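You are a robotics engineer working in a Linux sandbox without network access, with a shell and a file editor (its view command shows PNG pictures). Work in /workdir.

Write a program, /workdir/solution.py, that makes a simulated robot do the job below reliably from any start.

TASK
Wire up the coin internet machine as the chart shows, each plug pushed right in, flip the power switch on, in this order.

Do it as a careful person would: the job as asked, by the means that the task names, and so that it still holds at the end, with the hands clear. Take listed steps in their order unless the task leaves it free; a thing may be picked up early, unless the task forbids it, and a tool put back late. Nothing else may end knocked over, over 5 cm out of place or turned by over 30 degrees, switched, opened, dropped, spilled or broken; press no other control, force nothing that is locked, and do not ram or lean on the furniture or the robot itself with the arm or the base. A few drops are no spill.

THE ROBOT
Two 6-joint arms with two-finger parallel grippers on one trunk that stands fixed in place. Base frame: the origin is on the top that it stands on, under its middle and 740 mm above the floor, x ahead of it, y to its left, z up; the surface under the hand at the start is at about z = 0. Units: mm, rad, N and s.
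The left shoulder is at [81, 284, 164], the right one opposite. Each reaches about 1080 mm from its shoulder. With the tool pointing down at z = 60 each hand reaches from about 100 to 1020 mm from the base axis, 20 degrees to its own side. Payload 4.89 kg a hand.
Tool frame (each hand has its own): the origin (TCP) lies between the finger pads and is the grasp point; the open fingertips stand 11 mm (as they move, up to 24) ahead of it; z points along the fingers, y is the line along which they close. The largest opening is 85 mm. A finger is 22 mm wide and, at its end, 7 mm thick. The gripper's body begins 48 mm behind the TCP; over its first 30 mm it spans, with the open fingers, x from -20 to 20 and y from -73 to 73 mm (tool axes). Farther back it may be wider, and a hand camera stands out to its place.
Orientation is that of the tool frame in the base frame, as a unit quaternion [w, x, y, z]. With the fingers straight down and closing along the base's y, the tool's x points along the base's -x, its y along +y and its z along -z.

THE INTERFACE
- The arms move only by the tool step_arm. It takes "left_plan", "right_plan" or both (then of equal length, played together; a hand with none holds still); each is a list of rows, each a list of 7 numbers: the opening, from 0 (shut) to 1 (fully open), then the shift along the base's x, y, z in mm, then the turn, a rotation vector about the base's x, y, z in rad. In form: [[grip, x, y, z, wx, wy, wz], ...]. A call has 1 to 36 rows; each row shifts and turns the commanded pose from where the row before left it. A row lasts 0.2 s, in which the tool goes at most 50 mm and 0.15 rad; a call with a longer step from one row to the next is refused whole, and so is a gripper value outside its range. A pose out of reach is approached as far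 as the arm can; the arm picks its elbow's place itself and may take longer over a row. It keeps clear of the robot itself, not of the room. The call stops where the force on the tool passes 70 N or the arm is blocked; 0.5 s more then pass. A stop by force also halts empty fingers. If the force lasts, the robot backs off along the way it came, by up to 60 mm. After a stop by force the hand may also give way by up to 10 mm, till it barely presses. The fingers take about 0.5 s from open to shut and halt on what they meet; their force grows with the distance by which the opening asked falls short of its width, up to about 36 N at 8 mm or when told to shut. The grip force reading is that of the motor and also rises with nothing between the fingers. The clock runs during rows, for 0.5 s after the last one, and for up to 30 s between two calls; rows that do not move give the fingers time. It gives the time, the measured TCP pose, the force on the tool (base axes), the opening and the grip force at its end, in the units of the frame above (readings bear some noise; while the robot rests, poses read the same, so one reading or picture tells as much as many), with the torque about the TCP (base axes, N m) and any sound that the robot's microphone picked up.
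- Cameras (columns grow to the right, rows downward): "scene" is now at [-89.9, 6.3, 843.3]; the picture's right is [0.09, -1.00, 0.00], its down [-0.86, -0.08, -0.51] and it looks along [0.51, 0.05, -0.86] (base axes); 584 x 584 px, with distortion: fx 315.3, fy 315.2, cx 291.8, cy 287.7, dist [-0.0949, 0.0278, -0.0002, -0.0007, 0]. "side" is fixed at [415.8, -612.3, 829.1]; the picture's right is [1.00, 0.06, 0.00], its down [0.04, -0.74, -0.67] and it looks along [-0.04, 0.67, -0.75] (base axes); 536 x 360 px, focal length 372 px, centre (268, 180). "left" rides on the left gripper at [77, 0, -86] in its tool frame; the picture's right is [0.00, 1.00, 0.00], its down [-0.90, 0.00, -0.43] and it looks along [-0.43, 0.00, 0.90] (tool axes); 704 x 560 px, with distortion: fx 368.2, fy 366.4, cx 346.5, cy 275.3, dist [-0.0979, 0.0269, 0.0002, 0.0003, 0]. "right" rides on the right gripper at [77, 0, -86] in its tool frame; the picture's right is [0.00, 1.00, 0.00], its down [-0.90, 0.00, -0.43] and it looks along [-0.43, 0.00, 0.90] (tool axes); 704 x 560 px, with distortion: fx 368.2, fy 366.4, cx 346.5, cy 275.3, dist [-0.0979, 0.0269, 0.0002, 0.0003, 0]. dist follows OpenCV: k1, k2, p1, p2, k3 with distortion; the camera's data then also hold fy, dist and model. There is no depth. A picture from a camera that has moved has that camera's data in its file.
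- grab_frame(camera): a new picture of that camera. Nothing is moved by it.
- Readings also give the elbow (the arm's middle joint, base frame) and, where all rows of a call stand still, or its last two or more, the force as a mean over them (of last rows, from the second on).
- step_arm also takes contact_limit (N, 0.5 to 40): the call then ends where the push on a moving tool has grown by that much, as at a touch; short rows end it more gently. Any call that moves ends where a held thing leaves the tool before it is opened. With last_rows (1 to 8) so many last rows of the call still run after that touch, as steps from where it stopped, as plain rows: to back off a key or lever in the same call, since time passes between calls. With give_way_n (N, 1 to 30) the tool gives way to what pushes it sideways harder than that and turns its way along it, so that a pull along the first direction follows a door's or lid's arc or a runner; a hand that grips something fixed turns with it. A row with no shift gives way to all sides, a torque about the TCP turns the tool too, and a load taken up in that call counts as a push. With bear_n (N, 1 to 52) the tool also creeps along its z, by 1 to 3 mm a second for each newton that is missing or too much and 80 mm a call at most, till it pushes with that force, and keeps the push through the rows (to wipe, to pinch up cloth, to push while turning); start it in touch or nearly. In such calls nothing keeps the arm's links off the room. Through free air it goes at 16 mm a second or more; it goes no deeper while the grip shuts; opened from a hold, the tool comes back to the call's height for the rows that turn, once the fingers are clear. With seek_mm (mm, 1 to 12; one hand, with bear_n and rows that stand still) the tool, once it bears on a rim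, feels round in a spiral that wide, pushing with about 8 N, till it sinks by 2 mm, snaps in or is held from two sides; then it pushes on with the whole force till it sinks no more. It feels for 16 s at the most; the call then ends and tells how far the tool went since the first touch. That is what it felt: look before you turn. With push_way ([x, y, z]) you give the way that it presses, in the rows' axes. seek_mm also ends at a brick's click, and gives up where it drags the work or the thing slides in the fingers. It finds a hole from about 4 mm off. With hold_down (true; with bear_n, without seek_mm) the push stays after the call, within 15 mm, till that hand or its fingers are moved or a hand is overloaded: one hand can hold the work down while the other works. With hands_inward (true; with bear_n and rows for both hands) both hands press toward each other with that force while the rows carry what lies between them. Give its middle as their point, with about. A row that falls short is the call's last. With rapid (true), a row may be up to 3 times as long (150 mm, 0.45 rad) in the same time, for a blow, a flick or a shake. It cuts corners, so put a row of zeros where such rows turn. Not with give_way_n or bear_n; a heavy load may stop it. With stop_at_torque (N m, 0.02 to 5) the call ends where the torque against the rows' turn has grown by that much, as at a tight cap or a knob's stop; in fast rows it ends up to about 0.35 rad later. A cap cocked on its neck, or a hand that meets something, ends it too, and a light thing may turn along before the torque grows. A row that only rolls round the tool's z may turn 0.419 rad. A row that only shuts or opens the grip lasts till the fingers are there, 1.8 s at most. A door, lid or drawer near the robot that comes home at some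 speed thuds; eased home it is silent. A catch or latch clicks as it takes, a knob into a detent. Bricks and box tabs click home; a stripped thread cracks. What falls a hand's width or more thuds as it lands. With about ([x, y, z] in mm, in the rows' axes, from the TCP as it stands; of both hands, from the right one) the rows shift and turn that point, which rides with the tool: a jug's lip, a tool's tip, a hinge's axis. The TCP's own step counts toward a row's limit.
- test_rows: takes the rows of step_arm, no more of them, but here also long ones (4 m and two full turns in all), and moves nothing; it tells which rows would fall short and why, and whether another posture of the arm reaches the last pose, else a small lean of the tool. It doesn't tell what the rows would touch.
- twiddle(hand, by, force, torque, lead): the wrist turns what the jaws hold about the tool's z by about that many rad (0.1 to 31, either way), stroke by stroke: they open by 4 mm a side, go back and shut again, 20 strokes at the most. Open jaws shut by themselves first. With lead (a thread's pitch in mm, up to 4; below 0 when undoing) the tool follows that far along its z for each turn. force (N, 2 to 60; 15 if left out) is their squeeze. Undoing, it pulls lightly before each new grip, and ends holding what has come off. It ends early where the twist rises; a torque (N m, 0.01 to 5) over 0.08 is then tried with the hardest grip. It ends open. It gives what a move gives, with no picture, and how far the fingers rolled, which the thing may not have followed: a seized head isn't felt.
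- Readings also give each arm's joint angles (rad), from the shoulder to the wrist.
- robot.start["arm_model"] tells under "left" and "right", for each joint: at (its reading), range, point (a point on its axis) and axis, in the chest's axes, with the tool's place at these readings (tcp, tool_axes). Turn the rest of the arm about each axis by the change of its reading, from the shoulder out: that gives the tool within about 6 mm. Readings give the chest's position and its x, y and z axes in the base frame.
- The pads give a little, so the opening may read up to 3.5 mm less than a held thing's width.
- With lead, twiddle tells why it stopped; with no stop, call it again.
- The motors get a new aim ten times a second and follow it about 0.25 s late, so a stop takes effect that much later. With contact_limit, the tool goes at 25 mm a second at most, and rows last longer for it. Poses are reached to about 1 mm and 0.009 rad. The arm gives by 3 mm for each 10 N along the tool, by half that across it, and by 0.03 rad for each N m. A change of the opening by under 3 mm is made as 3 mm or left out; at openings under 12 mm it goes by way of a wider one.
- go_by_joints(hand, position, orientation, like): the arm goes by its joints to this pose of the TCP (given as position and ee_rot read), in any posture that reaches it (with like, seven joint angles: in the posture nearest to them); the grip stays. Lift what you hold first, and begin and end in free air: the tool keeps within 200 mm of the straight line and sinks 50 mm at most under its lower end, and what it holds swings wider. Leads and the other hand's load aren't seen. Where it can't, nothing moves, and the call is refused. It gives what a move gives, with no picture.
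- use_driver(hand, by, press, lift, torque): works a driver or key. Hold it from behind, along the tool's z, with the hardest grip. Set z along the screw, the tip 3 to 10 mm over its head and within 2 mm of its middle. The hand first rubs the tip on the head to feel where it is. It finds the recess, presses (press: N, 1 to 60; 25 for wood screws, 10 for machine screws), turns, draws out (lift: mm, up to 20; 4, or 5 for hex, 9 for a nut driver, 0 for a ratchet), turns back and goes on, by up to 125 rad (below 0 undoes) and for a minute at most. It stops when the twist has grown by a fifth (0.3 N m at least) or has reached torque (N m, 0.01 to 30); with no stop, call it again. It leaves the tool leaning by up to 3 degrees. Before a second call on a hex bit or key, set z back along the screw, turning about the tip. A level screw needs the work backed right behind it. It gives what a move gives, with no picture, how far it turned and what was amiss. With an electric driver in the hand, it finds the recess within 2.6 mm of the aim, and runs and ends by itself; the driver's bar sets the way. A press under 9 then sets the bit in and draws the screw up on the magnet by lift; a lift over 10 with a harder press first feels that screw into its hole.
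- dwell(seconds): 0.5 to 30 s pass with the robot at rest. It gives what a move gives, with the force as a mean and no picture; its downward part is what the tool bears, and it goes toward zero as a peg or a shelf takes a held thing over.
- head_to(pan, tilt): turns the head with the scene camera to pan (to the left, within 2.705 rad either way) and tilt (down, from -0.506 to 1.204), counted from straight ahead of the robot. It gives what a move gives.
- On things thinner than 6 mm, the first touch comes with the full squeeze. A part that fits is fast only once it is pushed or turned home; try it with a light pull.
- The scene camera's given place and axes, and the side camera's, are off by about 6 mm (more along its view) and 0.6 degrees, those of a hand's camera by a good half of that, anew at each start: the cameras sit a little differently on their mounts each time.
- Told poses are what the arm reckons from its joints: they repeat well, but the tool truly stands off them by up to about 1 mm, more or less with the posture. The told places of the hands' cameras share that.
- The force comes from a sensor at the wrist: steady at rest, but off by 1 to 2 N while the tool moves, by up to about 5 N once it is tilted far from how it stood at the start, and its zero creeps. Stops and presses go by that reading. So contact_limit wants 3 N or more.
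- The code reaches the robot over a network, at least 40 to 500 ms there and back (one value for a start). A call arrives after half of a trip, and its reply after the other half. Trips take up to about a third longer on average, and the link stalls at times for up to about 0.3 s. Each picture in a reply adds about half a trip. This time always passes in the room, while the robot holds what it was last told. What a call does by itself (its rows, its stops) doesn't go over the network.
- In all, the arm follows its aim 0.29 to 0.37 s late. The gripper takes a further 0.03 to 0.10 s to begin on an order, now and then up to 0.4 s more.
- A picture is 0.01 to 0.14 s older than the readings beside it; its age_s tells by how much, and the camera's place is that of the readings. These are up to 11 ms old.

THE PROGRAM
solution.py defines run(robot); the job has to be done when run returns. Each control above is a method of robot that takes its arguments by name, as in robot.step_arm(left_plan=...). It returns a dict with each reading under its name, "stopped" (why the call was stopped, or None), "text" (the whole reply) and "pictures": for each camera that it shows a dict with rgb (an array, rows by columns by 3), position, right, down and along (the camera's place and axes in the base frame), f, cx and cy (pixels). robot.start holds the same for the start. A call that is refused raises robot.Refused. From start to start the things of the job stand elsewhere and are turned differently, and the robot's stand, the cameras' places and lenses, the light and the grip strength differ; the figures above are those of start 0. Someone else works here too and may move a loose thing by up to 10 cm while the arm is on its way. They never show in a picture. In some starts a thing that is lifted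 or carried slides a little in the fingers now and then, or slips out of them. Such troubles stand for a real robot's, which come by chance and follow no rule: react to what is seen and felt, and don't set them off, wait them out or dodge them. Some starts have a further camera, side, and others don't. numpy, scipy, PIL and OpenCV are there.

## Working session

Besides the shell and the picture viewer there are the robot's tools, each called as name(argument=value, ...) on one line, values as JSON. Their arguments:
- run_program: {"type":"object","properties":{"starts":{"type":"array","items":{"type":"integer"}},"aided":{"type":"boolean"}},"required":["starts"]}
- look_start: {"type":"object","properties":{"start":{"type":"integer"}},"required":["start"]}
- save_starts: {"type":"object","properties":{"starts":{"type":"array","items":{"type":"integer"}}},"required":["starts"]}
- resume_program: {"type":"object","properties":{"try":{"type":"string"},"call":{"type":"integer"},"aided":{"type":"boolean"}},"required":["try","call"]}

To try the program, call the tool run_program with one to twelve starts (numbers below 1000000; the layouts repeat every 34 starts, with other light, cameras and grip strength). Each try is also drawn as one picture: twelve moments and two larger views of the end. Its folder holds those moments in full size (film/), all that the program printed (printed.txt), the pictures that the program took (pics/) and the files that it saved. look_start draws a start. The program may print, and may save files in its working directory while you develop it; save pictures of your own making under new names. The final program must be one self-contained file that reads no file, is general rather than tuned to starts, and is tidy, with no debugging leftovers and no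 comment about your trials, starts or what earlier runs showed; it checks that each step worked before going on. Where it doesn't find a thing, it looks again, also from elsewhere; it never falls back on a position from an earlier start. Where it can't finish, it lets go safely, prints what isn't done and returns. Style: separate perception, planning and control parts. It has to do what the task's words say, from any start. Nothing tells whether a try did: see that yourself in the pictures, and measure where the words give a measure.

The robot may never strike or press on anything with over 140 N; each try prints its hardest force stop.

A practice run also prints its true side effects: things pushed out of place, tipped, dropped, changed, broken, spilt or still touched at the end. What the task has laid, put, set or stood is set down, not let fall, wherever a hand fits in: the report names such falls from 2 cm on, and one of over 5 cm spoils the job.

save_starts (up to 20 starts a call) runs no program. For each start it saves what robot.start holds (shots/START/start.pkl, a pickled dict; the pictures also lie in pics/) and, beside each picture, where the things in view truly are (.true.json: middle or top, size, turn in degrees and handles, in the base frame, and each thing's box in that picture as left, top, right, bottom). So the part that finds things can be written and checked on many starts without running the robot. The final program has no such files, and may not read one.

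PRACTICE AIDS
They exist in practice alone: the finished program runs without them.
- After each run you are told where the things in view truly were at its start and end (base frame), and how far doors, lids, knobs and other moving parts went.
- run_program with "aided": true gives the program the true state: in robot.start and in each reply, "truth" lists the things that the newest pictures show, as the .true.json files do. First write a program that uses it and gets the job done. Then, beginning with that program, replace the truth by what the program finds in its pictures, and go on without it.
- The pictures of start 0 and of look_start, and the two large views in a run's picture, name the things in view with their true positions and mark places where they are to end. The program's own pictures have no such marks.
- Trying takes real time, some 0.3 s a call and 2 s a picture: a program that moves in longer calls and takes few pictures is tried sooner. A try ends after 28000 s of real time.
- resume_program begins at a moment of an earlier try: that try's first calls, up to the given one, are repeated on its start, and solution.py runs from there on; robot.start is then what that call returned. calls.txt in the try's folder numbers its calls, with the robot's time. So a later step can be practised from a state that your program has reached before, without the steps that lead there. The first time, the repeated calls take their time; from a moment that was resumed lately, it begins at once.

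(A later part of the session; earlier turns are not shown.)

View /workdir/tmp/a.png

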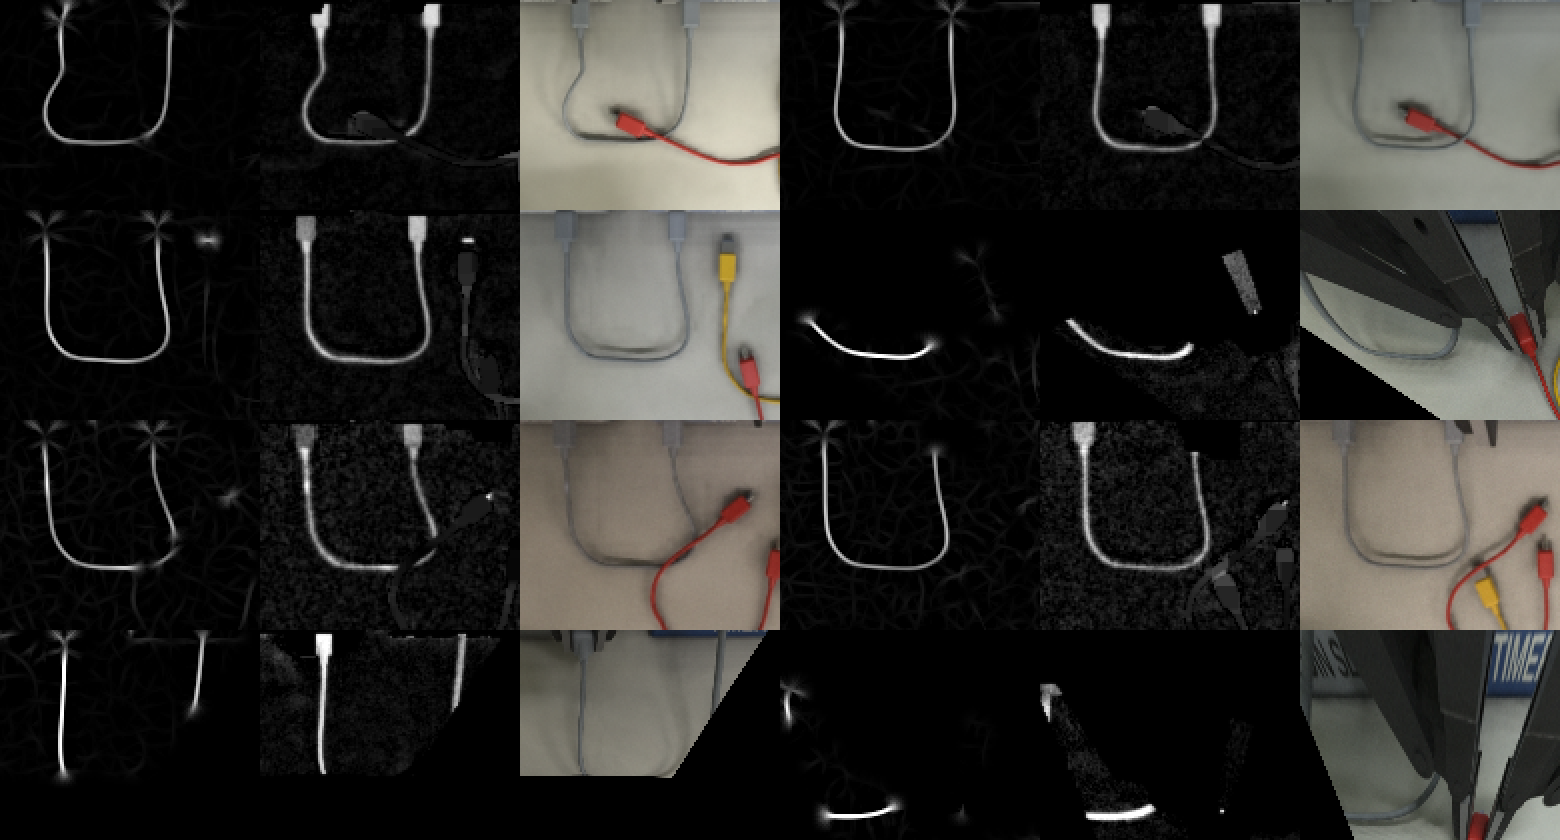

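```bash
cd /workdir; ls; wc -l core.py; sed -n 1,420p core.py
```

```text
__pycache__
ba0.py
ba1.py
cam.py
core.py
core_v1.py
core_v2.py
devlib.py
devwrap.py
dv.py
ev.sh
lay.py
lg.sh
mv.py
pics
prof.py
runs
shim.py
shots
solution.py
start0
sv.py
t_cross.py
t_det.py
t_grey.py
t_plan.py
t_stage.py
tm.py
tmp
tools_m.py
1582 core.py
"""Wires up the coin internet machine as its chart shows, then switches it on.

Lengths are in mm, forces in N, and angles in degrees unless they are rotation vectors.
A plug's frame lies in the middle of its body: x toward the pin, y across the width, z up.
The machine's frame lies on the table under the 12 V socket: x into the boxes, y to the left.
"""
import contextlib
import functools
import itertools
from collections import Counter
from dataclasses import dataclass, replace

import cv2
import numpy as np
from scipy import ndimage
from scipy.optimize import least_squares
from scipy.spatial.distance import cdist
from scipy.spatial.transform import Rotation

# ======================================================================================
# The job and the shapes of its things
# ======================================================================================

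CHART = {
    "grey": ("coin PULSE", "timer COIN"),
    "red": ("timer POWER", "supply 5 V"),
    "yellow": ("timer NET", "router LAN"),
    "green": ("supply 12 V", "router POWER"),
}
SOCKETS = {
    "coin PULSE": (355, "jack"),
    "timer COIN": (255, "jack"),
    "timer POWER": (200, "barrel"),
    "timer NET": (145, "net"),
    "supply 5 V": (55, "barrel"),
    "supply 12 V": (0, "barrel"),
    "supply 19 V": (-55, "barrel"),
    "router LAN": (-145, "net"),
    "router WAN": (-200, "net"),
    "router POWER": (-255, "barrel"),
}
SOCKET_HEIGHT = 40.0
CASES = {
    "coin": ((0, 330, 0), (95, 420, 140)),
    "timer": ((0, 117, 0), (100, 283, 80)),
    "supply": ((0, -82, 0), (100, 82, 80)),
    "router": ((0, -284, 0), (100, -116, 78)),
    "switch": ((25, -18, 80), (45, 18, 112)),
    "left antenna": ((80, -140, 78), (115, -95, 205)),
    "right antenna": ((80, -305, 78), (115, -260, 205)),
    "chart": ((145, -170, 0), (340, 370, 330)),
}
SWITCH_PIVOT = np.array([35.0, 0.0, 82.0])
SWITCH_LEVER, SWITCH_THROW, KNOB_RADIUS = 24.0, 25.0, 6.0

BODY = np.array([14.0, 8.0, 7.0])
BODY_ROUNDING = 2.5
BOOT_LENGTH = 10.0
PIN_LENGTH = {"grey": 14.0, "red": 10.0, "yellow": 13.0, "green": 10.0}
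CORD_SPAN = {"grey": 220.0, "red": 230.0, "yellow": 330.0, "green": 290.0}
CORD_RADIUS = 2.2
LOOP_REACH = 140.0

FINGERTIP = 24.0
FINGER_HALF_WIDTH = 11.0
FULL_OPENING = 85.0
OPENING = 28.0
ARM_GIVE = 0.3
SIDES = {"left": 1.0, "right": -1.0}


class Setback(Exception):
    """A step did not work out; the job looks again and goes on from there."""


# ======================================================================================
# Geometry
# ======================================================================================

def turn(axis, degrees):
    return Rotation.from_euler(axis, degrees, degrees=True).as_matrix()


def pointing_down(tilt=0.0, yaw=0.0):
    """Tool axes with the fingers down and leaning ahead by tilt."""
    return turn("z", yaw) @ turn("y", -tilt) @ np.diag([-1.0, 1.0, -1.0])


def grid(*axes):
    return np.stack(np.meshgrid(*axes, indexing="ij"), -1).astype(float)


class Pose:
    def __init__(self, p=(0, 0, 0), R=np.eye(3)):
        self.p = np.array(p, float)
        self.R = np.array(R, float)

    def __matmul__(self, other):
        return Pose(self.p + self.R @ other.p, self.R @ other.R)

    def inverse(self):
        return Pose(-self.R.T @ self.p, self.R.T)

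    def place(self, points):
        return np.asarray(points, float) @ self.R.T + self.p

    def local(self, points):
        return (np.asarray(points, float) - self.p) @ self.R

    def shifted(self, x=0.0, y=0.0, z=0.0):
        """Moved along the outer frame's axes."""
        return Pose(self.p + (x, y, z), self.R)

    def ahead(self, x=0.0, y=0.0, z=0.0):
        """Moved along its own axes."""
        return Pose(self.place((x, y, z)), self.R)

    def varied(self, change):
        return self @ Pose(change[:3], Rotation.from_rotvec(change[3:]).as_matrix())

    def raised_to(self, height):
        return self.shifted(z=max(0.0, height - self.p[2]))

    def towards(self, other, share):
        swing = Rotation.from_matrix(other.R @ self.R.T).as_rotvec()
        return Pose(self.p + share * (other.p - self.p),
                    Rotation.from_rotvec(share * swing).as_matrix() @ self.R)

    def distance(self, other):
        return float(np.linalg.norm(other.p - self.p))

    def angle(self, other):
        return float(np.degrees(Rotation.from_matrix(other.R @ self.R.T).magnitude()))

    @property
    def heading(self):
        """Turn about the vertical, read from the y axis, which stays level."""
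        return float(np.degrees(np.arctan2(-self.R[0, 1], self.R[1, 1])))


def lying(x, y, heading):
    return Pose((x, y, BODY[2]), turn("z", heading))


def levelled(pose):
    return lying(*pose.p[:2], pose.heading)


def bearing(way):
    return float(np.degrees(np.arctan2(way[1], way[0])))


def wrapped(degrees):
    return (degrees + 180) % 360 - 180


class Block:
    def __init__(self, pose, low, high):
        low, high = np.array(low, float), np.array(high, float)
        self.pose = pose.ahead(*(low + high) / 2)
        self.half = (high - low) / 2

    def distance(self, points):
        gaps = np.abs(self.pose.local(points)) - self.half
        return np.linalg.norm(np.maximum(gaps, 0), axis=-1) + np.minimum(gaps.max(-1), 0)

    def entry(self, origin, rays, margin=0.0):
        """How far each ray runs before it enters the block; infinite where it misses."""
        start, half = self.pose.local(origin), self.half + margin
        inverse = 1 / (rays @ self.pose.R + 1e-9)
        a, b = (-half - start) * inverse, (half - start) * inverse
        near, far = np.minimum(a, b).max(-1), np.maximum(a, b).min(-1)
        return np.where((near < far) & (far > 0), near, np.inf)

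    def lattice(self, spacing):
        axes = [np.linspace(-h, h, int(np.ceil(2 * h / spacing)) + 1) for h in self.half]
        points = grid(*axes).reshape(-1, 3)
        return self.pose.place(points[(np.abs(points) > self.half - 1e-6).any(1)])


class Machine:
    def __init__(self, pose):
        self.pose = pose
        self.blocks = {name: Block(pose, *case) for name, case in CASES.items()}

    def socket(self, name):
        return self.pose.ahead(0, SOCKETS[name][0], SOCKET_HEIGHT)

    def seat(self, name):
        """Pose of a plug that is right in."""
        return self.socket(name).ahead(-BODY[0])

    def knob(self, on):
        lever = turn("x", SWITCH_THROW if on else -SWITCH_THROW) @ (0, 0, SWITCH_LEVER)
        return self.pose.place(SWITCH_PIVOT + lever)


def finger_blocks(opening):
    """Fingers and knuckles in the tool's frame."""
    gap, width = opening / 2, FINGER_HALF_WIDTH
    parts = [(width, gap, gap + 7.5, 18, FINGERTIP), (width, gap, gap + 14.5, -15, 18),
             (15, gap, gap + 34, -30, -15), (20, gap, 50 + gap / 2, -48, -30)]
    return [Block(Pose(), (-x, min(s * inner, s * outer), back), (x, max(s * inner, s * outer), front))
            for x, inner, outer, back, front in parts for s in (1, -1)]


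PALM = Block(Pose(), (-20, -70, -85), (20, 70, -48))
HAND_REAR = (PALM, Block(Pose(), (-39, -39, -170), (39, 39, -78)),
             Block(Pose(), (39, -25, -130), (100, 25, -70)), Block(Pose(), (-53, -35, -140), (39, 35, -91)),
             Block(Pose(), (-55, -55, -300), (55, 55, -170)))


# ======================================================================================
# Perception
# ======================================================================================

def ramp(values, low, high):
    return np.clip((values - low) / (high - low), 0, 1)


class View:
    """A picture with its camera; a hand's view also knows where the tool stood."""

    def __init__(self, picture, correction=np.zeros(6), mount=None, opening=OPENING):
        self.picture, self.mount, self.opening = picture, mount, opening
        self.rgb = np.asarray(picture["rgb"], np.float32)
        self.told = self.pose_of(picture)
        self.focal = np.array([picture["f"], picture.get("fy", picture["f"])], float)
        self.centre = np.array([picture["cx"], picture["cy"]], float)
        self.lens = np.array(picture.get("dist", np.zeros(5)), float)
        self.camera = self.told.varied(correction)
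        self.tool = None if mount is None else self.told @ mount.inverse()
        self.maps = {}

    @staticmethod
    def pose_of(picture):
        axes = np.array([picture["right"], picture["down"], picture["along"]], float).T
        return Pose(picture["position"], Rotation.from_matrix(axes).as_matrix())

    def corrected(self, correction):
        return View(self.picture, correction, self.mount, self.opening)

    def project(self, points, camera=None):
        local = (camera or self.camera).local(points)
        flat = local[..., :2] / np.maximum(local[..., 2:], 1.0)
        x, y = np.moveaxis(np.clip(flat, -4, 4), -1, 0)
        k1, k2, p1, p2, k3 = self.lens
        r2 = x * x + y * y
        radial = 1 + r2 * (k1 + r2 * (k2 + r2 * k3))
        bent = (x * radial + 2 * p1 * x * y + p2 * (r2 + 2 * x * x),
                y * radial + p1 * (r2 + 2 * y * y) + 2 * p2 * x * y)
        return np.stack(bent, -1) * self.focal + self.centre

    def rays(self, pixels):
        matrix = np.array([[self.focal[0], 0, self.centre[0]], [0, self.focal[1], self.centre[1]], [0, 0, 1]])
        flat = cv2.undistortPoints(np.asarray(pixels, float).reshape(-1, 1, 2), matrix, self.lens)[:, 0]
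        rays = np.c_[flat, np.ones(len(flat))] @ self.camera.R.T
        return rays / np.linalg.norm(rays, axis=1, keepdims=True)

    def on_level(self, pixels, height):
        rays = self.rays(pixels)
        return self.camera.p + rays * ((height - self.camera.p[2]) / np.minimum(rays[:, 2:], -1e-3))

    def sample(self, image, points):
        pixels = self.project(points)
        return ndimage.map_coordinates(image, [pixels[..., 1], pixels[..., 0]], order=1)

    def own_hand(self):
        return [] if self.tool is None else [
            Block(self.tool @ part.pose, -part.half, part.half) for part in [*finger_blocks(self.opening), PALM]]

    def shows(self, points, blocks=(), margin=2.0, border=3):
        """Which points lie in the picture and not behind the fingers or the given blocks."""
        offsets = np.asarray(points, float) - self.camera.p
        ranges = np.linalg.norm(offsets, axis=-1)
        pixels = self.project(points)
        seen = ((pixels > border) & (pixels < np.array(self.rgb.shape[1::-1]) - 1 - border)).all(-1)
        for block in [*blocks, *self.own_hand()]:
            seen &= block.entry(self.camera.p, offsets / ranges[..., None], margin) > ranges
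        return seen

    def unhidden(self, coarse=8):
        """A map that is 1 where the fingers leave the sight free."""
        rows, columns = self.rgb.shape[:2]
        pixels = grid(np.arange(coarse / 2, rows, coarse), np.arange(coarse / 2, columns, coarse))
        rays = self.rays(pixels[..., ::-1])
        free = np.all([np.isinf(block.entry(self.camera.p, rays, 2)) for block in self.own_hand()], axis=0)
        return cv2.resize(np.float32(free).reshape(pixels.shape[:2]), (columns, rows))

    def colour(self, name):
        """A map that is about 1 on things of that colour and 0 elsewhere."""
        if not self.maps:
            self.maps = colour_maps(self.rgb)
        return self.maps[name]


def colour_maps(rgb):
    smooth = cv2.GaussianBlur(rgb, (0, 0), 0.6) + 6
    brightest, dimmest = smooth.max(2), smooth.min(2)
    plain = (dimmest > 0.68 * brightest) & (brightest > 0.4 * np.percentile(brightest, 90))
    white = np.median(smooth[plain] / brightest[plain][:, None], axis=0)
    r, g, b = np.moveaxis(smooth / white, -1, 0)
    top = np.maximum(np.maximum(r, g), b) + 6
    maps = {
        "red": ramp((r - 1.25 * np.maximum(g, b)) / top, 0.0, 0.42) * ramp(b / g, 0.5, 0.65),
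        "yellow": ramp((np.minimum(0.85 * r, g) - b) / top, 0.06, 0.5) * ramp(g / r, 0.5, 0.62),
        "green": ramp((g - np.maximum(r, b)) / top, 0.06, 0.4),
        "blue": ramp((b - np.maximum(r, g)) / top, 0.15, 0.4),
    }
    vivid = ndimage.maximum_filter(sum(maps.values()), 3) > 0.12
    blueness = np.log(b / np.sqrt(r * g))
    table = np.where(vivid | ~plain, 0, blueness)[::4, ::4]
    coded = np.uint8(np.clip(table * 400 + 128, 0, 255))
    ground = cv2.resize((cv2.medianBlur(coded, 29) - np.float32(128)) / 400, rgb.shape[1::-1])
    maps["grey"] = np.where(vivid, 0, np.clip((blueness - ground) / 0.12, -0.5, 1.5))
    maps["light"] = smooth.mean(2)
    return {name: image.astype(np.float32) for name, image in maps.items()}


def find_machine(view):
    """A rough pose of the machine from the blue timer case, or None."""
    low, high = (np.array(corner, float) for corner in CASES["timer"])
    middle = np.array([*(low + high)[:2] / 2, high[2]])
    top = grid(np.linspace(3, high[0] - 3, 9), np.linspace(low[1] + 3, high[1] - 3, 13), [high[2]]).reshape(-1, 3)
    around = grid([-45, -30, high[0] + 5, high[0] + 15], np.linspace(low[1], high[1], 9), [high[2]]).reshape(-1, 3)
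    beside = grid(np.linspace(10, high[0], 9), [low[1] - 8, high[1] + 8], [high[2]]).reshape(-1, 3)
    labels, count = ndimage.label(ndimage.binary_opening(view.colour("blue") > 0.7, iterations=2))
    if not count:
        return None
    rows, columns = np.nonzero(labels == np.argmax(np.bincount(labels.ravel())[1:]) + 1)
    guess = np.median(view.on_level(np.c_[columns, rows], high[2]), axis=0) - middle
    origins = guess + grid(np.arange(-60, 61, 3), np.arange(-60, 61, 3), [0]).reshape(-1, 1, 3)

    def blueness(points):
        return np.where(view.shows(points), view.sample(view.colour("blue"), points), 0.4).mean(1)

    scores = blueness(origins + top) - blueness(origins + np.vstack([around, beside]))
    return Machine(Pose(origins[scores.argmax(), 0])) if scores.max() > 0.45 else None


def find_hole(view, socket, kind, reach, upper_part=False):
    """The middle of a socket's hole on the machine's face, or None."""
    step, radius = 0.25, 7.5 if upper_part and kind != "net" else 8.5 if upper_part else 10.0

    def square(half):
        return np.arange(-half, half + step / 2, step)

    z, y = np.moveaxis(grid(square(radius), square(radius)), -1, 0)
    outside = {"jack": np.hypot(y, z) - 2.2, "barrel": np.hypot(y, z) - 3.2,
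               "net": np.maximum(abs(y) - 6.3, abs(z) - 4.4)}[kind]
    used = (np.hypot(y, z) <= radius) & ((z > -2.5) | (not upper_part))
    span = square(radius + reach)
    face = socket.place(grid([0], span, span)[0].transpose(1, 0, 2))
    match = cv2.matchTemplate(view.sample(view.colour("light"), face), np.float32(ramp(outside, -0.6, 0.6)),
                              cv2.TM_CCOEFF_NORMED, mask=np.float32(used))
    match = np.nan_to_num(match, posinf=0, neginf=0)
    row, column = np.unravel_index(match.argmax(), match.shape)
    if match.max() < 0.8 or not (0 < row < len(match) - 1 and 0 < column < len(match) - 1):
        return None
    return socket.place((0, column * step - reach, row * step - reach))


def sight_sockets(views, machine, reach):
    """Each hole that is found near its expected place, as view, point on the machine and pixel."""
    sightings = []
    for view, (name, (offset, kind)) in itertools.product(views, SOCKETS.items()):
        socket = machine.socket(name)
        hole = find_hole(view, socket, kind, reach) if view.shows(socket.p, margin=6, border=25) else None
        if hole is not None:
            sightings.append((view, (0, offset, SOCKET_HEIGHT), view.project(hole)))
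    return sightings


def fit_sockets(views, machine):
    """A camera's mounting error, the machine's pose and the number of holes that bear them out."""
    correction = np.zeros(6)
    for reach in (25, 8):
        sightings = sight_sockets([view.corrected(correction) for view in views], machine, reach)
        if len(sightings) < 4:
            return correction, machine, 0

        def errors(x):
            pose = Pose(x[6:9], turn("z", x[9]))
            misses = [view.project(pose.place(point), view.told.varied(x[:6])) - pixel
                      for view, point, pixel in sightings]
            return np.r_[np.ravel(misses) / 0.4, x[:3] / 4, x[3:6] / 0.008, x[8] / 0.4]

        start = np.r_[correction, machine.pose.p, machine.pose.heading]
        fit = least_squares(errors, start, loss="soft_l1", x_scale="jac")
        correction, machine = fit.x[:6], Machine(Pose(fit.x[6:9], turn("z", fit.x[9])))
    misses = np.linalg.norm(fit.fun[:2 * len(sightings)].reshape(-1, 2), axis=1)
    return correction, machine, int((misses < 3).sum())


def calibrate(views, machine):
    """The best fit of the sockets; their even spacing calls for trying the neighbouring places too."""
    fits = [fit_sockets(views, Machine(machine.pose.ahead(y=shift))) for shift in (0, 40, -40)]
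    correction, machine, count = max(fits, key=lambda fit: fit[2])
    if count < 7:
        raise Setback("too few sockets are in sight")
    return correction, machine


def plug_surface():
    """Points that span the rounded body and the conical boot."""
    outward = grid(*[(0, 0.5, 1)] * 3).reshape(-1, 3)
    outward = outward[outward.max(1) == 1]
    corner = BODY - BODY_ROUNDING + BODY_ROUNDING * outward / np.linalg.norm(outward, axis=1, keepdims=True)
    body = (grid(*[(-1, 1)] * 3).reshape(-1, 1, 3) * corner).reshape(-1, 3)
    angles = np.linspace(0, 2 * np.pi, 12, endpoint=False)
    boot = [np.c_[np.full(12, x), r * np.cos(angles), r * np.sin(angles)]
            for x, r in ((-BODY[0], 4.4), (-BODY[0] - BOOT_LENGTH, 2.9))]
    return body, np.vstack(boot)


PLUG_PARTS = plug_surface()


def hull_distance(pixels, corners):
    """Signed distance of pixels from the convex outline of the corners."""
```

```bash
cd /workdir; sed -n 420,830p core.py
```

```text
    """Signed distance of pixels from the convex outline of the corners."""
    hull = corners[cv2.convexHull(np.float32(corners), returnPoints=False)[:, 0]]
    edges = np.roll(hull, -1, 0) - hull
    normals = edges[:, ::-1] * (1, -1) / (np.linalg.norm(edges, axis=1, keepdims=True) + 1e-9)
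    return (pixels @ normals.T - (hull * normals).sum(1)).max(1)


def outline_distance(view, plug, pixels):
    return np.minimum(*(hull_distance(pixels, view.project(plug.place(part))) for part in PLUG_PARTS))


class Patch:
    """The pixels of one view around a plug that can tell the plug from its ground."""

    def __init__(self, view, colour, plug, machine, band, held):
        self.view = view
        span = view.camera.distance(plug)
        scale = view.focal[0] / span
        corners = view.project(plug.place(np.vstack(PLUG_PARTS)))
        low = np.maximum(corners.min(0) - band * scale - 3, 0).astype(int)
        high = np.minimum(corners.max(0) + band * scale + 3, np.array(view.rgb.shape[1::-1]) - 1).astype(int)
        pixels = grid(np.arange(low[0], high[0] + 1), np.arange(low[1], high[1] + 1)).reshape(-1, 2)
        outside = outline_distance(view, plug, pixels)
        near = np.abs(outside) < band * scale + 2
        self.pixels, self.shown, self.contrast = pixels[:0], 0.0, 0.0
        if near.sum() < 60:
            return
        pixels, outside = pixels[near], outside[near]
        index = tuple(pixels[:, ::-1].astype(int).T)
        usable = sum(view.colour(other)[index] for other in CHART if other not in (colour, "grey")) < 0.15
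        rays = view.rays(pixels)
        cord = Block(plug, (-45, -5, -5), (-BODY[0] - BOOT_LENGTH - 1, 5, 5))
        pin = Block(plug, (BODY[0], -3, -3), (BODY[0] + PIN_LENGTH[colour], 3, 3))
        for block in (cord, pin) if colour == "grey" else (cord,):
            usable &= np.isinf(block.entry(view.camera.p, rays)) | (outside < -1)
        if not held:
            for block in view.own_hand():
                usable &= np.isinf(block.entry(view.camera.p, rays, 2))
            for name, block in machine.blocks.items():
                alike = colour == "grey" and name in ("coin", "supply")
                usable &= block.entry(view.camera.p, rays, 2) >= (np.inf if alike else span - 12)
        values = view.colour(colour)[index]
        inner, outer = usable & (outside < -1), usable & (outside > 1)
        if min(inner.sum(), outer.sum()) < 15:
            return
        ground, level = np.median(values[outer]), np.median(values[inner])
        self.shown = inner.sum() / (outside < -1).sum()
        self.contrast = level - ground
        self.pixels = pixels[usable]
        self.cover = ramp(values[usable], ground, ground + max(self.contrast, 0.5))

    def misfit(self, plug):
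        if not len(self.pixels):
            return np.zeros(0)
        return 0.5 - 0.5 * np.tanh(outline_distance(self.view, plug, self.pixels) / 1.1) - self.cover


IN_SPACE, ON_TABLE, IN_HAND = (0, 1, 2, 3, 4, 5), (0, 1, 5), (0, 1)
FIT_SCALE = np.array([1, 1, 1, 0.02, 0.04, 0.04])


def fit_plug(views, colour, plug, machine, free, held=False):
    """Fits a plug's outline in the given degrees of freedom; gives its pose and a match from 0 to 1."""
    free = list(free)

    def varied(x):
        change = np.zeros(6)
        change[free] = x * FIT_SCALE[free]
        return plug.varied(change)

    def misfits(x):
        return np.concatenate([0.08 * x, *(patch.misfit(varied(x)) for patch in patches)])

    def slopes(x, step=0.05):
        here = misfits(x)
        return np.column_stack([(misfits(x + step * unit) - here) / step for unit in np.eye(len(x))])

    x = np.zeros(len(free))
    for band in (5.0, 3.0):
        patches = [Patch(view, colour, varied(x), machine, band, held) for view in views]
        x = least_squares(misfits, x, jac=slopes, loss="soft_l1", f_scale=0.3, max_nfev=20, xtol=1e-3, ftol=1e-4).x
    errors = [np.abs(patch.misfit(varied(x))).mean() for patch in patches if min(patch.shown, patch.contrast) > 0.4]
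    return varied(x), float(1 - 2 * np.mean(errors)) if errors else 0.0


PLUG_INSIDE = np.vstack([grid((-11, -5, 0, 5, 11), (-5, 0, 5), [2]).reshape(-1, 3),
                         grid((-17, -20, -23, -27, -31), [0], [0]).reshape(-1, 3)])
PLUG_AROUND = np.vstack([grid((-20, -10, 0, 10), (-13, 13), [0]).reshape(-1, 3),
                         grid((21, 27, 33), (-4, 0, 4), [0]).reshape(-1, 3),
                         grid((-22, -28), (-8, 8), [0]).reshape(-1, 3)])


def likeness(view, colour, poses):
    """How much a view looks like a plug at each of the poses."""
    image = np.clip(view.colour(colour), 0, 1)
    inside, around = (view.sample(image, np.stack([pose.place(pattern) for pose in poses])).mean(1)
                      for pattern in (PLUG_INSIDE, PLUG_AROUND))
    return inside - 0.7 * around


def match_plug(view, colour, spot, machine):
    """The best plug lying within a few mm of a spot, with its match."""
    centres = (spot[0], spot[1], BODY[2]) + grid(*[np.arange(-6, 7, 2)] * 2, [0]).reshape(-1, 3)
    poses = [Pose(centre, axes) for axes in (turn("z", angle) for angle in range(0, 360, 10)) for centre in centres]
    scores = likeness(view, colour, poses)
    return fit_plug([view], colour, poses[scores.argmax()], machine, ON_TABLE) if scores.max() > 0.3 else (None, 0.0)


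def locate_plug(views, colour, plug, machine):
    """The pose in space of a plug that the first view shows here; it may be propped up on something."""
    sight = (views[0].camera.p - plug.p) / (views[0].camera.p[2] - plug.p[2])
    poses = [Pose(plug.p + lift * sight, plug.R @ turn("y", pitch))
             for lift in range(0, 37, 3) for pitch in sorted(range(-48, 49, 12), key=abs) if abs(pitch) <= 4 * lift]
    scores = sum(likeness(view, colour, poses) for view in views) - 0.002 * np.arange(len(poses))
    plug, _ = fit_plug(views, colour, poses[scores.argmax()], machine, IN_SPACE)
    return Pose(plug.p, turn("z", bearing(plug.R[:, 0])) @ turn("y", -np.degrees(np.arcsin(plug.R[2, 0]))))


def triangulate(views, colour, points):
    """Moves points of the first view along their rays to the heights at which the other views agree."""
    first, heights = views[0], np.arange(-1.0, 52.0)
    if not len(points):
        return points
    sights = (first.camera.p - points) / (first.camera.p[2] - points[:, 2:])
    stack = points + (heights[:, None, None] - points[:, 2:]) * sights
    shade = first.sample(first.colour(colour), points)
    errors = np.zeros(stack.shape[:2])
    for view in views[1:]:
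        seen = view.sample(view.unhidden(), stack) > 0.9
        errors += np.where(seen, np.minimum((view.sample(view.colour(colour), stack) - shade) ** 2, 0.5), 0.2)
    neighbours = np.float32(cdist(points, points) < 8)
    pooled = errors @ (neighbours / neighbours.sum(0)) + 0.0005 * heights[:, None]
    return stack[pooled.argmin(0), np.arange(len(points))]


class TableMap:
    """A view spread out over the table, with what is hidden left out."""

    STEP = 2.0

    def __init__(self, view, machine):
        self.view, self.machine = view, machine
        self.points = grid(np.arange(90, 640, self.STEP), np.arange(-660, 660, self.STEP), [BODY[2]])[:, :, 0]
        seen = view.shows(self.points, machine.blocks.values())
        self.images = {colour: view.sample(view.colour(colour), self.points) * seen for colour in CHART}
        self.leads = dict(self.images, grey=ndimage.white_tophat(ndimage.gaussian_filter(self.images["grey"], 0.5), 11))

    def plugs(self, colour):
        """The plugs of a colour that lie in view, the clearest first."""
        image = self.images[colour]
        blobs = ndimage.uniform_filter(np.minimum(image, 1), 6) - 0.6 * ndimage.uniform_filter(image, 24)
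        peaks = (blobs == ndimage.maximum_filter(blobs, 11)) & (blobs > 0.4)
        spots = self.points[peaks][np.argsort(-blobs[peaks])]
        found = []
        for plug, match in sorted((match_plug(self.view, colour, spot, self.machine) for spot in spots[:6]),
                                  key=lambda result: -result[1]):
            if match > 0.6 and all(plug.distance(other) > 14 for other in found):
                reversed_plug = plug @ Pose(R=turn("z", 180))
                backward = len(self.trace(colour, reversed_plug)) > 5 + 3 * len(self.trace(colour, plug))
                found.append(reversed_plug if backward else plug)
        return found

    def cord(self, colour):
        """The points of the table that a lead covers."""
        labels, _ = ndimage.label(self.leads[colour] > 0.45, np.ones((3, 3)))
        return self.points[(labels > 0) & (np.bincount(labels.ravel())[labels] > 12)]

    def trace(self, colour, plug):
        """Poses along a plug's cord, 6 mm apart and each with x toward the plug."""
        bends = np.array([0, -7, 7, -14, 14, -22, 22, -32, 32])
        turns = [Pose(R=turn("z", bend)) for bend in bends]
        feeler = grid((-3, -6, -9, -12), [0], [0]).reshape(-1, 3)
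        poses, found = [plug.ahead(-BODY[0] - BOOT_LENGTH)], 0
        while len(poses) < min(found + 5, 32):
            options = [poses[-1] @ each for each in turns]
            cells = (np.stack([option.place(feeler) for option in options]) - self.points[0, 0]) / self.STEP
            scores = np.minimum(ndimage.map_coordinates(self.leads[colour], [cells[..., 0], cells[..., 1]], order=1), 1)
            best = (scores.mean(1) - np.abs(bends) / 200).argmax()
            poses.append(options[best].ahead(-6))
            if scores[best, 1] > 0.35:
                found = len(poses) - 1
        return poses[1:found + 1]


def seat_gap(view, colour, seat, machine):
    """How far a plug stands out of its seat; None if it is not there."""
    fits = [fit_plug([view], colour, seat.ahead(-out), machine, IN_HAND) for out in (0, 7)]
    plug, match = max(fits, key=lambda fit: fit[1])
    x, y, _ = seat.local(plug.p)
    return -x if match > 0.5 and abs(y) < 4 and -x < PIN_LENGTH[colour] else None


def switch_is_on(view, machine):
    """Which way the red knob leans; None if that cannot be seen."""
    patch = grid(*[(-2, 0, 2)] * 3).reshape(-1, 3)
    off, on = (view.sample(view.colour("red"), machine.knob(state) + patch).mean() for state in (False, True))
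    return None if abs(on - off) < 0.3 else bool(on > off)


# ======================================================================================
# Planning
# ======================================================================================

STAND_OFF = 12.0
CARRY_HEIGHT = 56.0
HOVER_HEIGHT = 95.0
SAFE_HEIGHT = 260.0
FENCE_DEPTH = 115.0
FLAT_CORD = 5.0
TOUCHING, LOW_GAP, HIGH_GAP = -1.5, 1.8, 5.2
DIRECT, SHIFT, DRAG = "plug to socket", "plug to free spot", "cord to free spot"
HAND_POINTS = {}


def hand_points(opening):
    if opening not in HAND_POINTS:
        HAND_POINTS[opening] = np.vstack([part.lattice(7) for part in finger_blocks(opening)[:4]]
                                         + [part.lattice(14) for part in [*finger_blocks(opening)[4:], *HAND_REAR]])
    return HAND_POINTS[opening]


def clearance(tool, opening, blocks):
    points = tool.place(hand_points(opening))
    near = [block for block in blocks if block.distance(tool.p) < 330]
    return min((float(block.distance(points).min()) for block in near), default=np.inf)


def path_is_clear(poses, opening, blocks, margin):
    for start, end in zip(poses, poses[1:]):
        count = int(max(start.distance(end) / 20, start.angle(end) / 8)) + 1
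        least = min(margin, clearance(start, opening, blocks) - 1, clearance(end, opening, blocks) - 1)
        if any(clearance(start.towards(end, k / count), opening, blocks) < least for k in range(1, count)):
            return False
    return True


def side_for(point):
    return "left" if point[1] >= 0 else "right"


def station(side):
    """A pose high over the hand's half of the table, with the camera looking straight down."""
    return Pose((400, 240 * SIDES[side], 340), pointing_down(-25))


def parking(side):
    return Pose((420, 520 * SIDES[side], 380), pointing_down())


def long_way_round(start, goal):
    """Poses that turn the tool to the goal the other way about the vertical."""
    short = wrapped(goal.heading - start.heading)
    swing = short - np.copysign(360, short)
    return [Pose(start.p + k / 3 * (goal.p - start.p), pointing_down(0, start.heading + k / 3 * swing)) for k in (1, 2)]


def routes(side, start, goal):
    """Ways through free air, the shortest first."""
    up, over = start.raised_to(SAFE_HEIGHT), goal.raised_to(SAFE_HEIGHT)
    hub = Pose((400, 130 * SIDES[side], SAFE_HEIGHT + 20), pointing_down())
    yield [goal]
    yield [start.raised_to(goal.p[2]), goal.raised_to(start.p[2]), goal]
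    yield [up, over, goal]
    if start.angle(goal) > 50:
        yield [up, *long_way_round(up, over), over, goal]
    yield [up, hub, over, goal]
    yield [hub, goal]


def lookouts(side, spot, height):
    """Tool poses from which the camera looks down on a spot, the nearest first."""
    above = Pose((spot[0] + 68, spot[1], height), pointing_down(-25))
    return [above.towards(station(side), share) for share in (0, 0.2, 0.4, 0.7, 1)]


def socket_lookouts(side, machine, attempt):
    """Three tool poses that show the middle sockets from different angles and ranges."""
    s, face = SIDES[side], machine.pose.p[0]
    y = -s * 50 * attempt
    return [Pose((face - 110, y + s * 60, 200), pointing_down(10)),
            Pose((face - 70, y + s * 90, 110), pointing_down(28, -20 * s)),
            Pose((face - 70, y + s * 20, 110), pointing_down(25, 25 * s))]


def hanging_height(points, seats):
    """How high a cord hangs at these places when it is plugged in at the seats."""
    reach = np.min([np.linalg.norm(points[:, :2] - seat.p[:2], axis=1) for seat in seats], axis=0)
    return np.interp(reach, (40, 170), (SOCKET_HEIGHT, CORD_RADIUS))


def coming_loop(colour, machine):
    """Points along the course that a lead takes once both its plugs are in."""
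    left, right = (SOCKETS[name][0] for name in CHART[colour])
    corners = [(0, left), (45 - LOOP_REACH, left), (-LOOP_REACH, left - 40),
               (-LOOP_REACH, right + 40), (45 - LOOP_REACH, right), (0, right)]
    points = machine.pose.place(np.vstack([np.linspace((*a, 0), (*b, 0), 30) for a, b in zip(corners, corners[1:])]))
    points[:, 2] = hanging_height(points, [machine.seat(name) for name in CHART[colour]])
    return points


def room(spots, cords):
    """The free space around spots on the table; a cord takes more of it the higher it hangs."""
    return (cdist(np.atleast_2d(spots)[:, :2], cords[:, :2]) - 0.4 * cords[:, 2]).min(1, initial=200)


def leads_before(colour):
    return list(CHART)[:list(CHART).index(colour)]


def fenced_in(colour, spots, leads, machine, depth):
    """Which spots near the machine are parted from both sockets of a lead by the ends of other leads."""
    x, y, _ = machine.pose.local(spots).T
    fences = sorted(SOCKETS[name][0] for lead in leads for name in CHART[lead])
    bays = np.searchsorted(fences, [SOCKETS[name][0] for name in CHART[colour]])
    return (x > -depth) & ~np.isin(np.searchsorted(fences, y), bays)


@dataclass
class Errand:
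    """A plug, its socket and the lead's other plug. One that lies where an earlier lead will hang is only moved aside."""
    colour: str
    plug: Pose
    socket: str
    mate: Pose = None
    aside: bool = False

    @property
    def mate_socket(self):
        return next(name for name in CHART[self.colour] if name != self.socket)

    def apart(self, y, mate_y):
        """How far a place lies on this plug's own side of a place of its mate, along the row of sockets."""
        return np.sign(SOCKETS[self.socket][0] - SOCKETS[self.mate_socket][0]) * (y - mate_y)

    def crowding(self, machine):
        """How far the mate lies in the way to the socket."""
        if self.mate is None:
            return 0.0
        return max(0.0, 70 - self.apart(SOCKETS[self.socket][0], machine.pose.local(self.mate.p)[1]))


def pair_up(colour, plugs, seated, machine):
    """Gives a lead's loose plugs the open sockets so that the cord does not cross itself."""
    sockets = [name for name in CHART[colour] if name not in seated]
    if len(plugs) < len(sockets):
        sockets.sort(key=lambda name: sum(machine.seat(name).distance(plug) for plug in plugs))
    from_left = sorted(plugs, key=lambda plug: -machine.pose.local(plug.p)[1])
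    ends = from_left + [machine.seat(name) for name in CHART[colour] if name in seated]
    return [Errand(colour, plug, socket, next((end for end in ends if end is not plug), None))
            for plug, socket in zip(from_left, sockets)]


def next_aside(colour, loose, seated, machine, tries):
    """A later lead's plug that this lead would hang over or fence in; its mate first if that is in the way."""
    for later in (other for other in CHART if colour in leads_before(other)):
        ends = [end for end in pair_up(later, loose[later], seated, machine) if tries[end.socket] < 2]
        for end in ends:
            near = machine.pose.local(end.plug.p)[0] > -FENCE_DEPTH
            under = near and room(end.plug.p, coming_loop(colour, machine))[0] < 23
            if under or fenced_in(later, end.plug.p, [colour], machine, FENCE_DEPTH):
                mates = [other for other in ends if other is not end and end.crowding(machine) > 0]
                return replace([*mates, end][0], aside=True)
    return None


def next_errand(colour, loose, seated, machine, tries):
    """Clears the lead's course first; then takes the end that leaves the other one best placed."""
    hanging = np.vstack([np.zeros((0, 3)), *(coming_loop(name, machine) for name in set(seated.values()))])
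    ends = pair_up(colour, loose[colour], seated, machine)
    if not ends:
        raise Setback(f"the {colour} plug has gone")

    def awkwardness(errand):
        seat = machine.seat(errand.socket)
        return 250 * tries[errand.socket] + 6 * errand.crowding(machine) + sum(
            8 * max(0, 90 - room(end.plug.p, hanging)[0]) - seat.distance(end.plug) for end in ends if end is not errand)

    return next_aside(colour, loose, seated, machine, tries) or min(ends, key=awkwardness)


@dataclass(frozen=True)
class Grasp:
    """A way to take hold at a site, which is a plug's place on the table or a place on its cord."""
    kind: str
    site: Pose
    lean: float
    slide: float
    gap: float
    opening: float
    flipped: bool = False

    @property
    def tool(self):
        axes = turn("y", -self.lean) @ pointing_down(0, 180 if self.flipped else 0)
        height = self.gap - BODY[2] + FINGER_HALF_WIDTH * abs(np.sin(np.radians(self.lean)))
        return self.site @ Pose((self.slide, 0, height), axes).ahead(z=-FINGERTIP)

    def way_down(self):
        """The tool's poses over the site, just short of it and around it."""
        tool = self.tool
        return [tool.ahead(z=-45).raised_to(HOVER_HEIGHT), tool.ahead(z=-22), tool]


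@dataclass
class Plan:
    """A grasp, the spot where what it holds is laid unless it is plugged in, and the height it is carried at."""
    grasp: Grasp
    spot: Pose
    height: float
    cost: float
```

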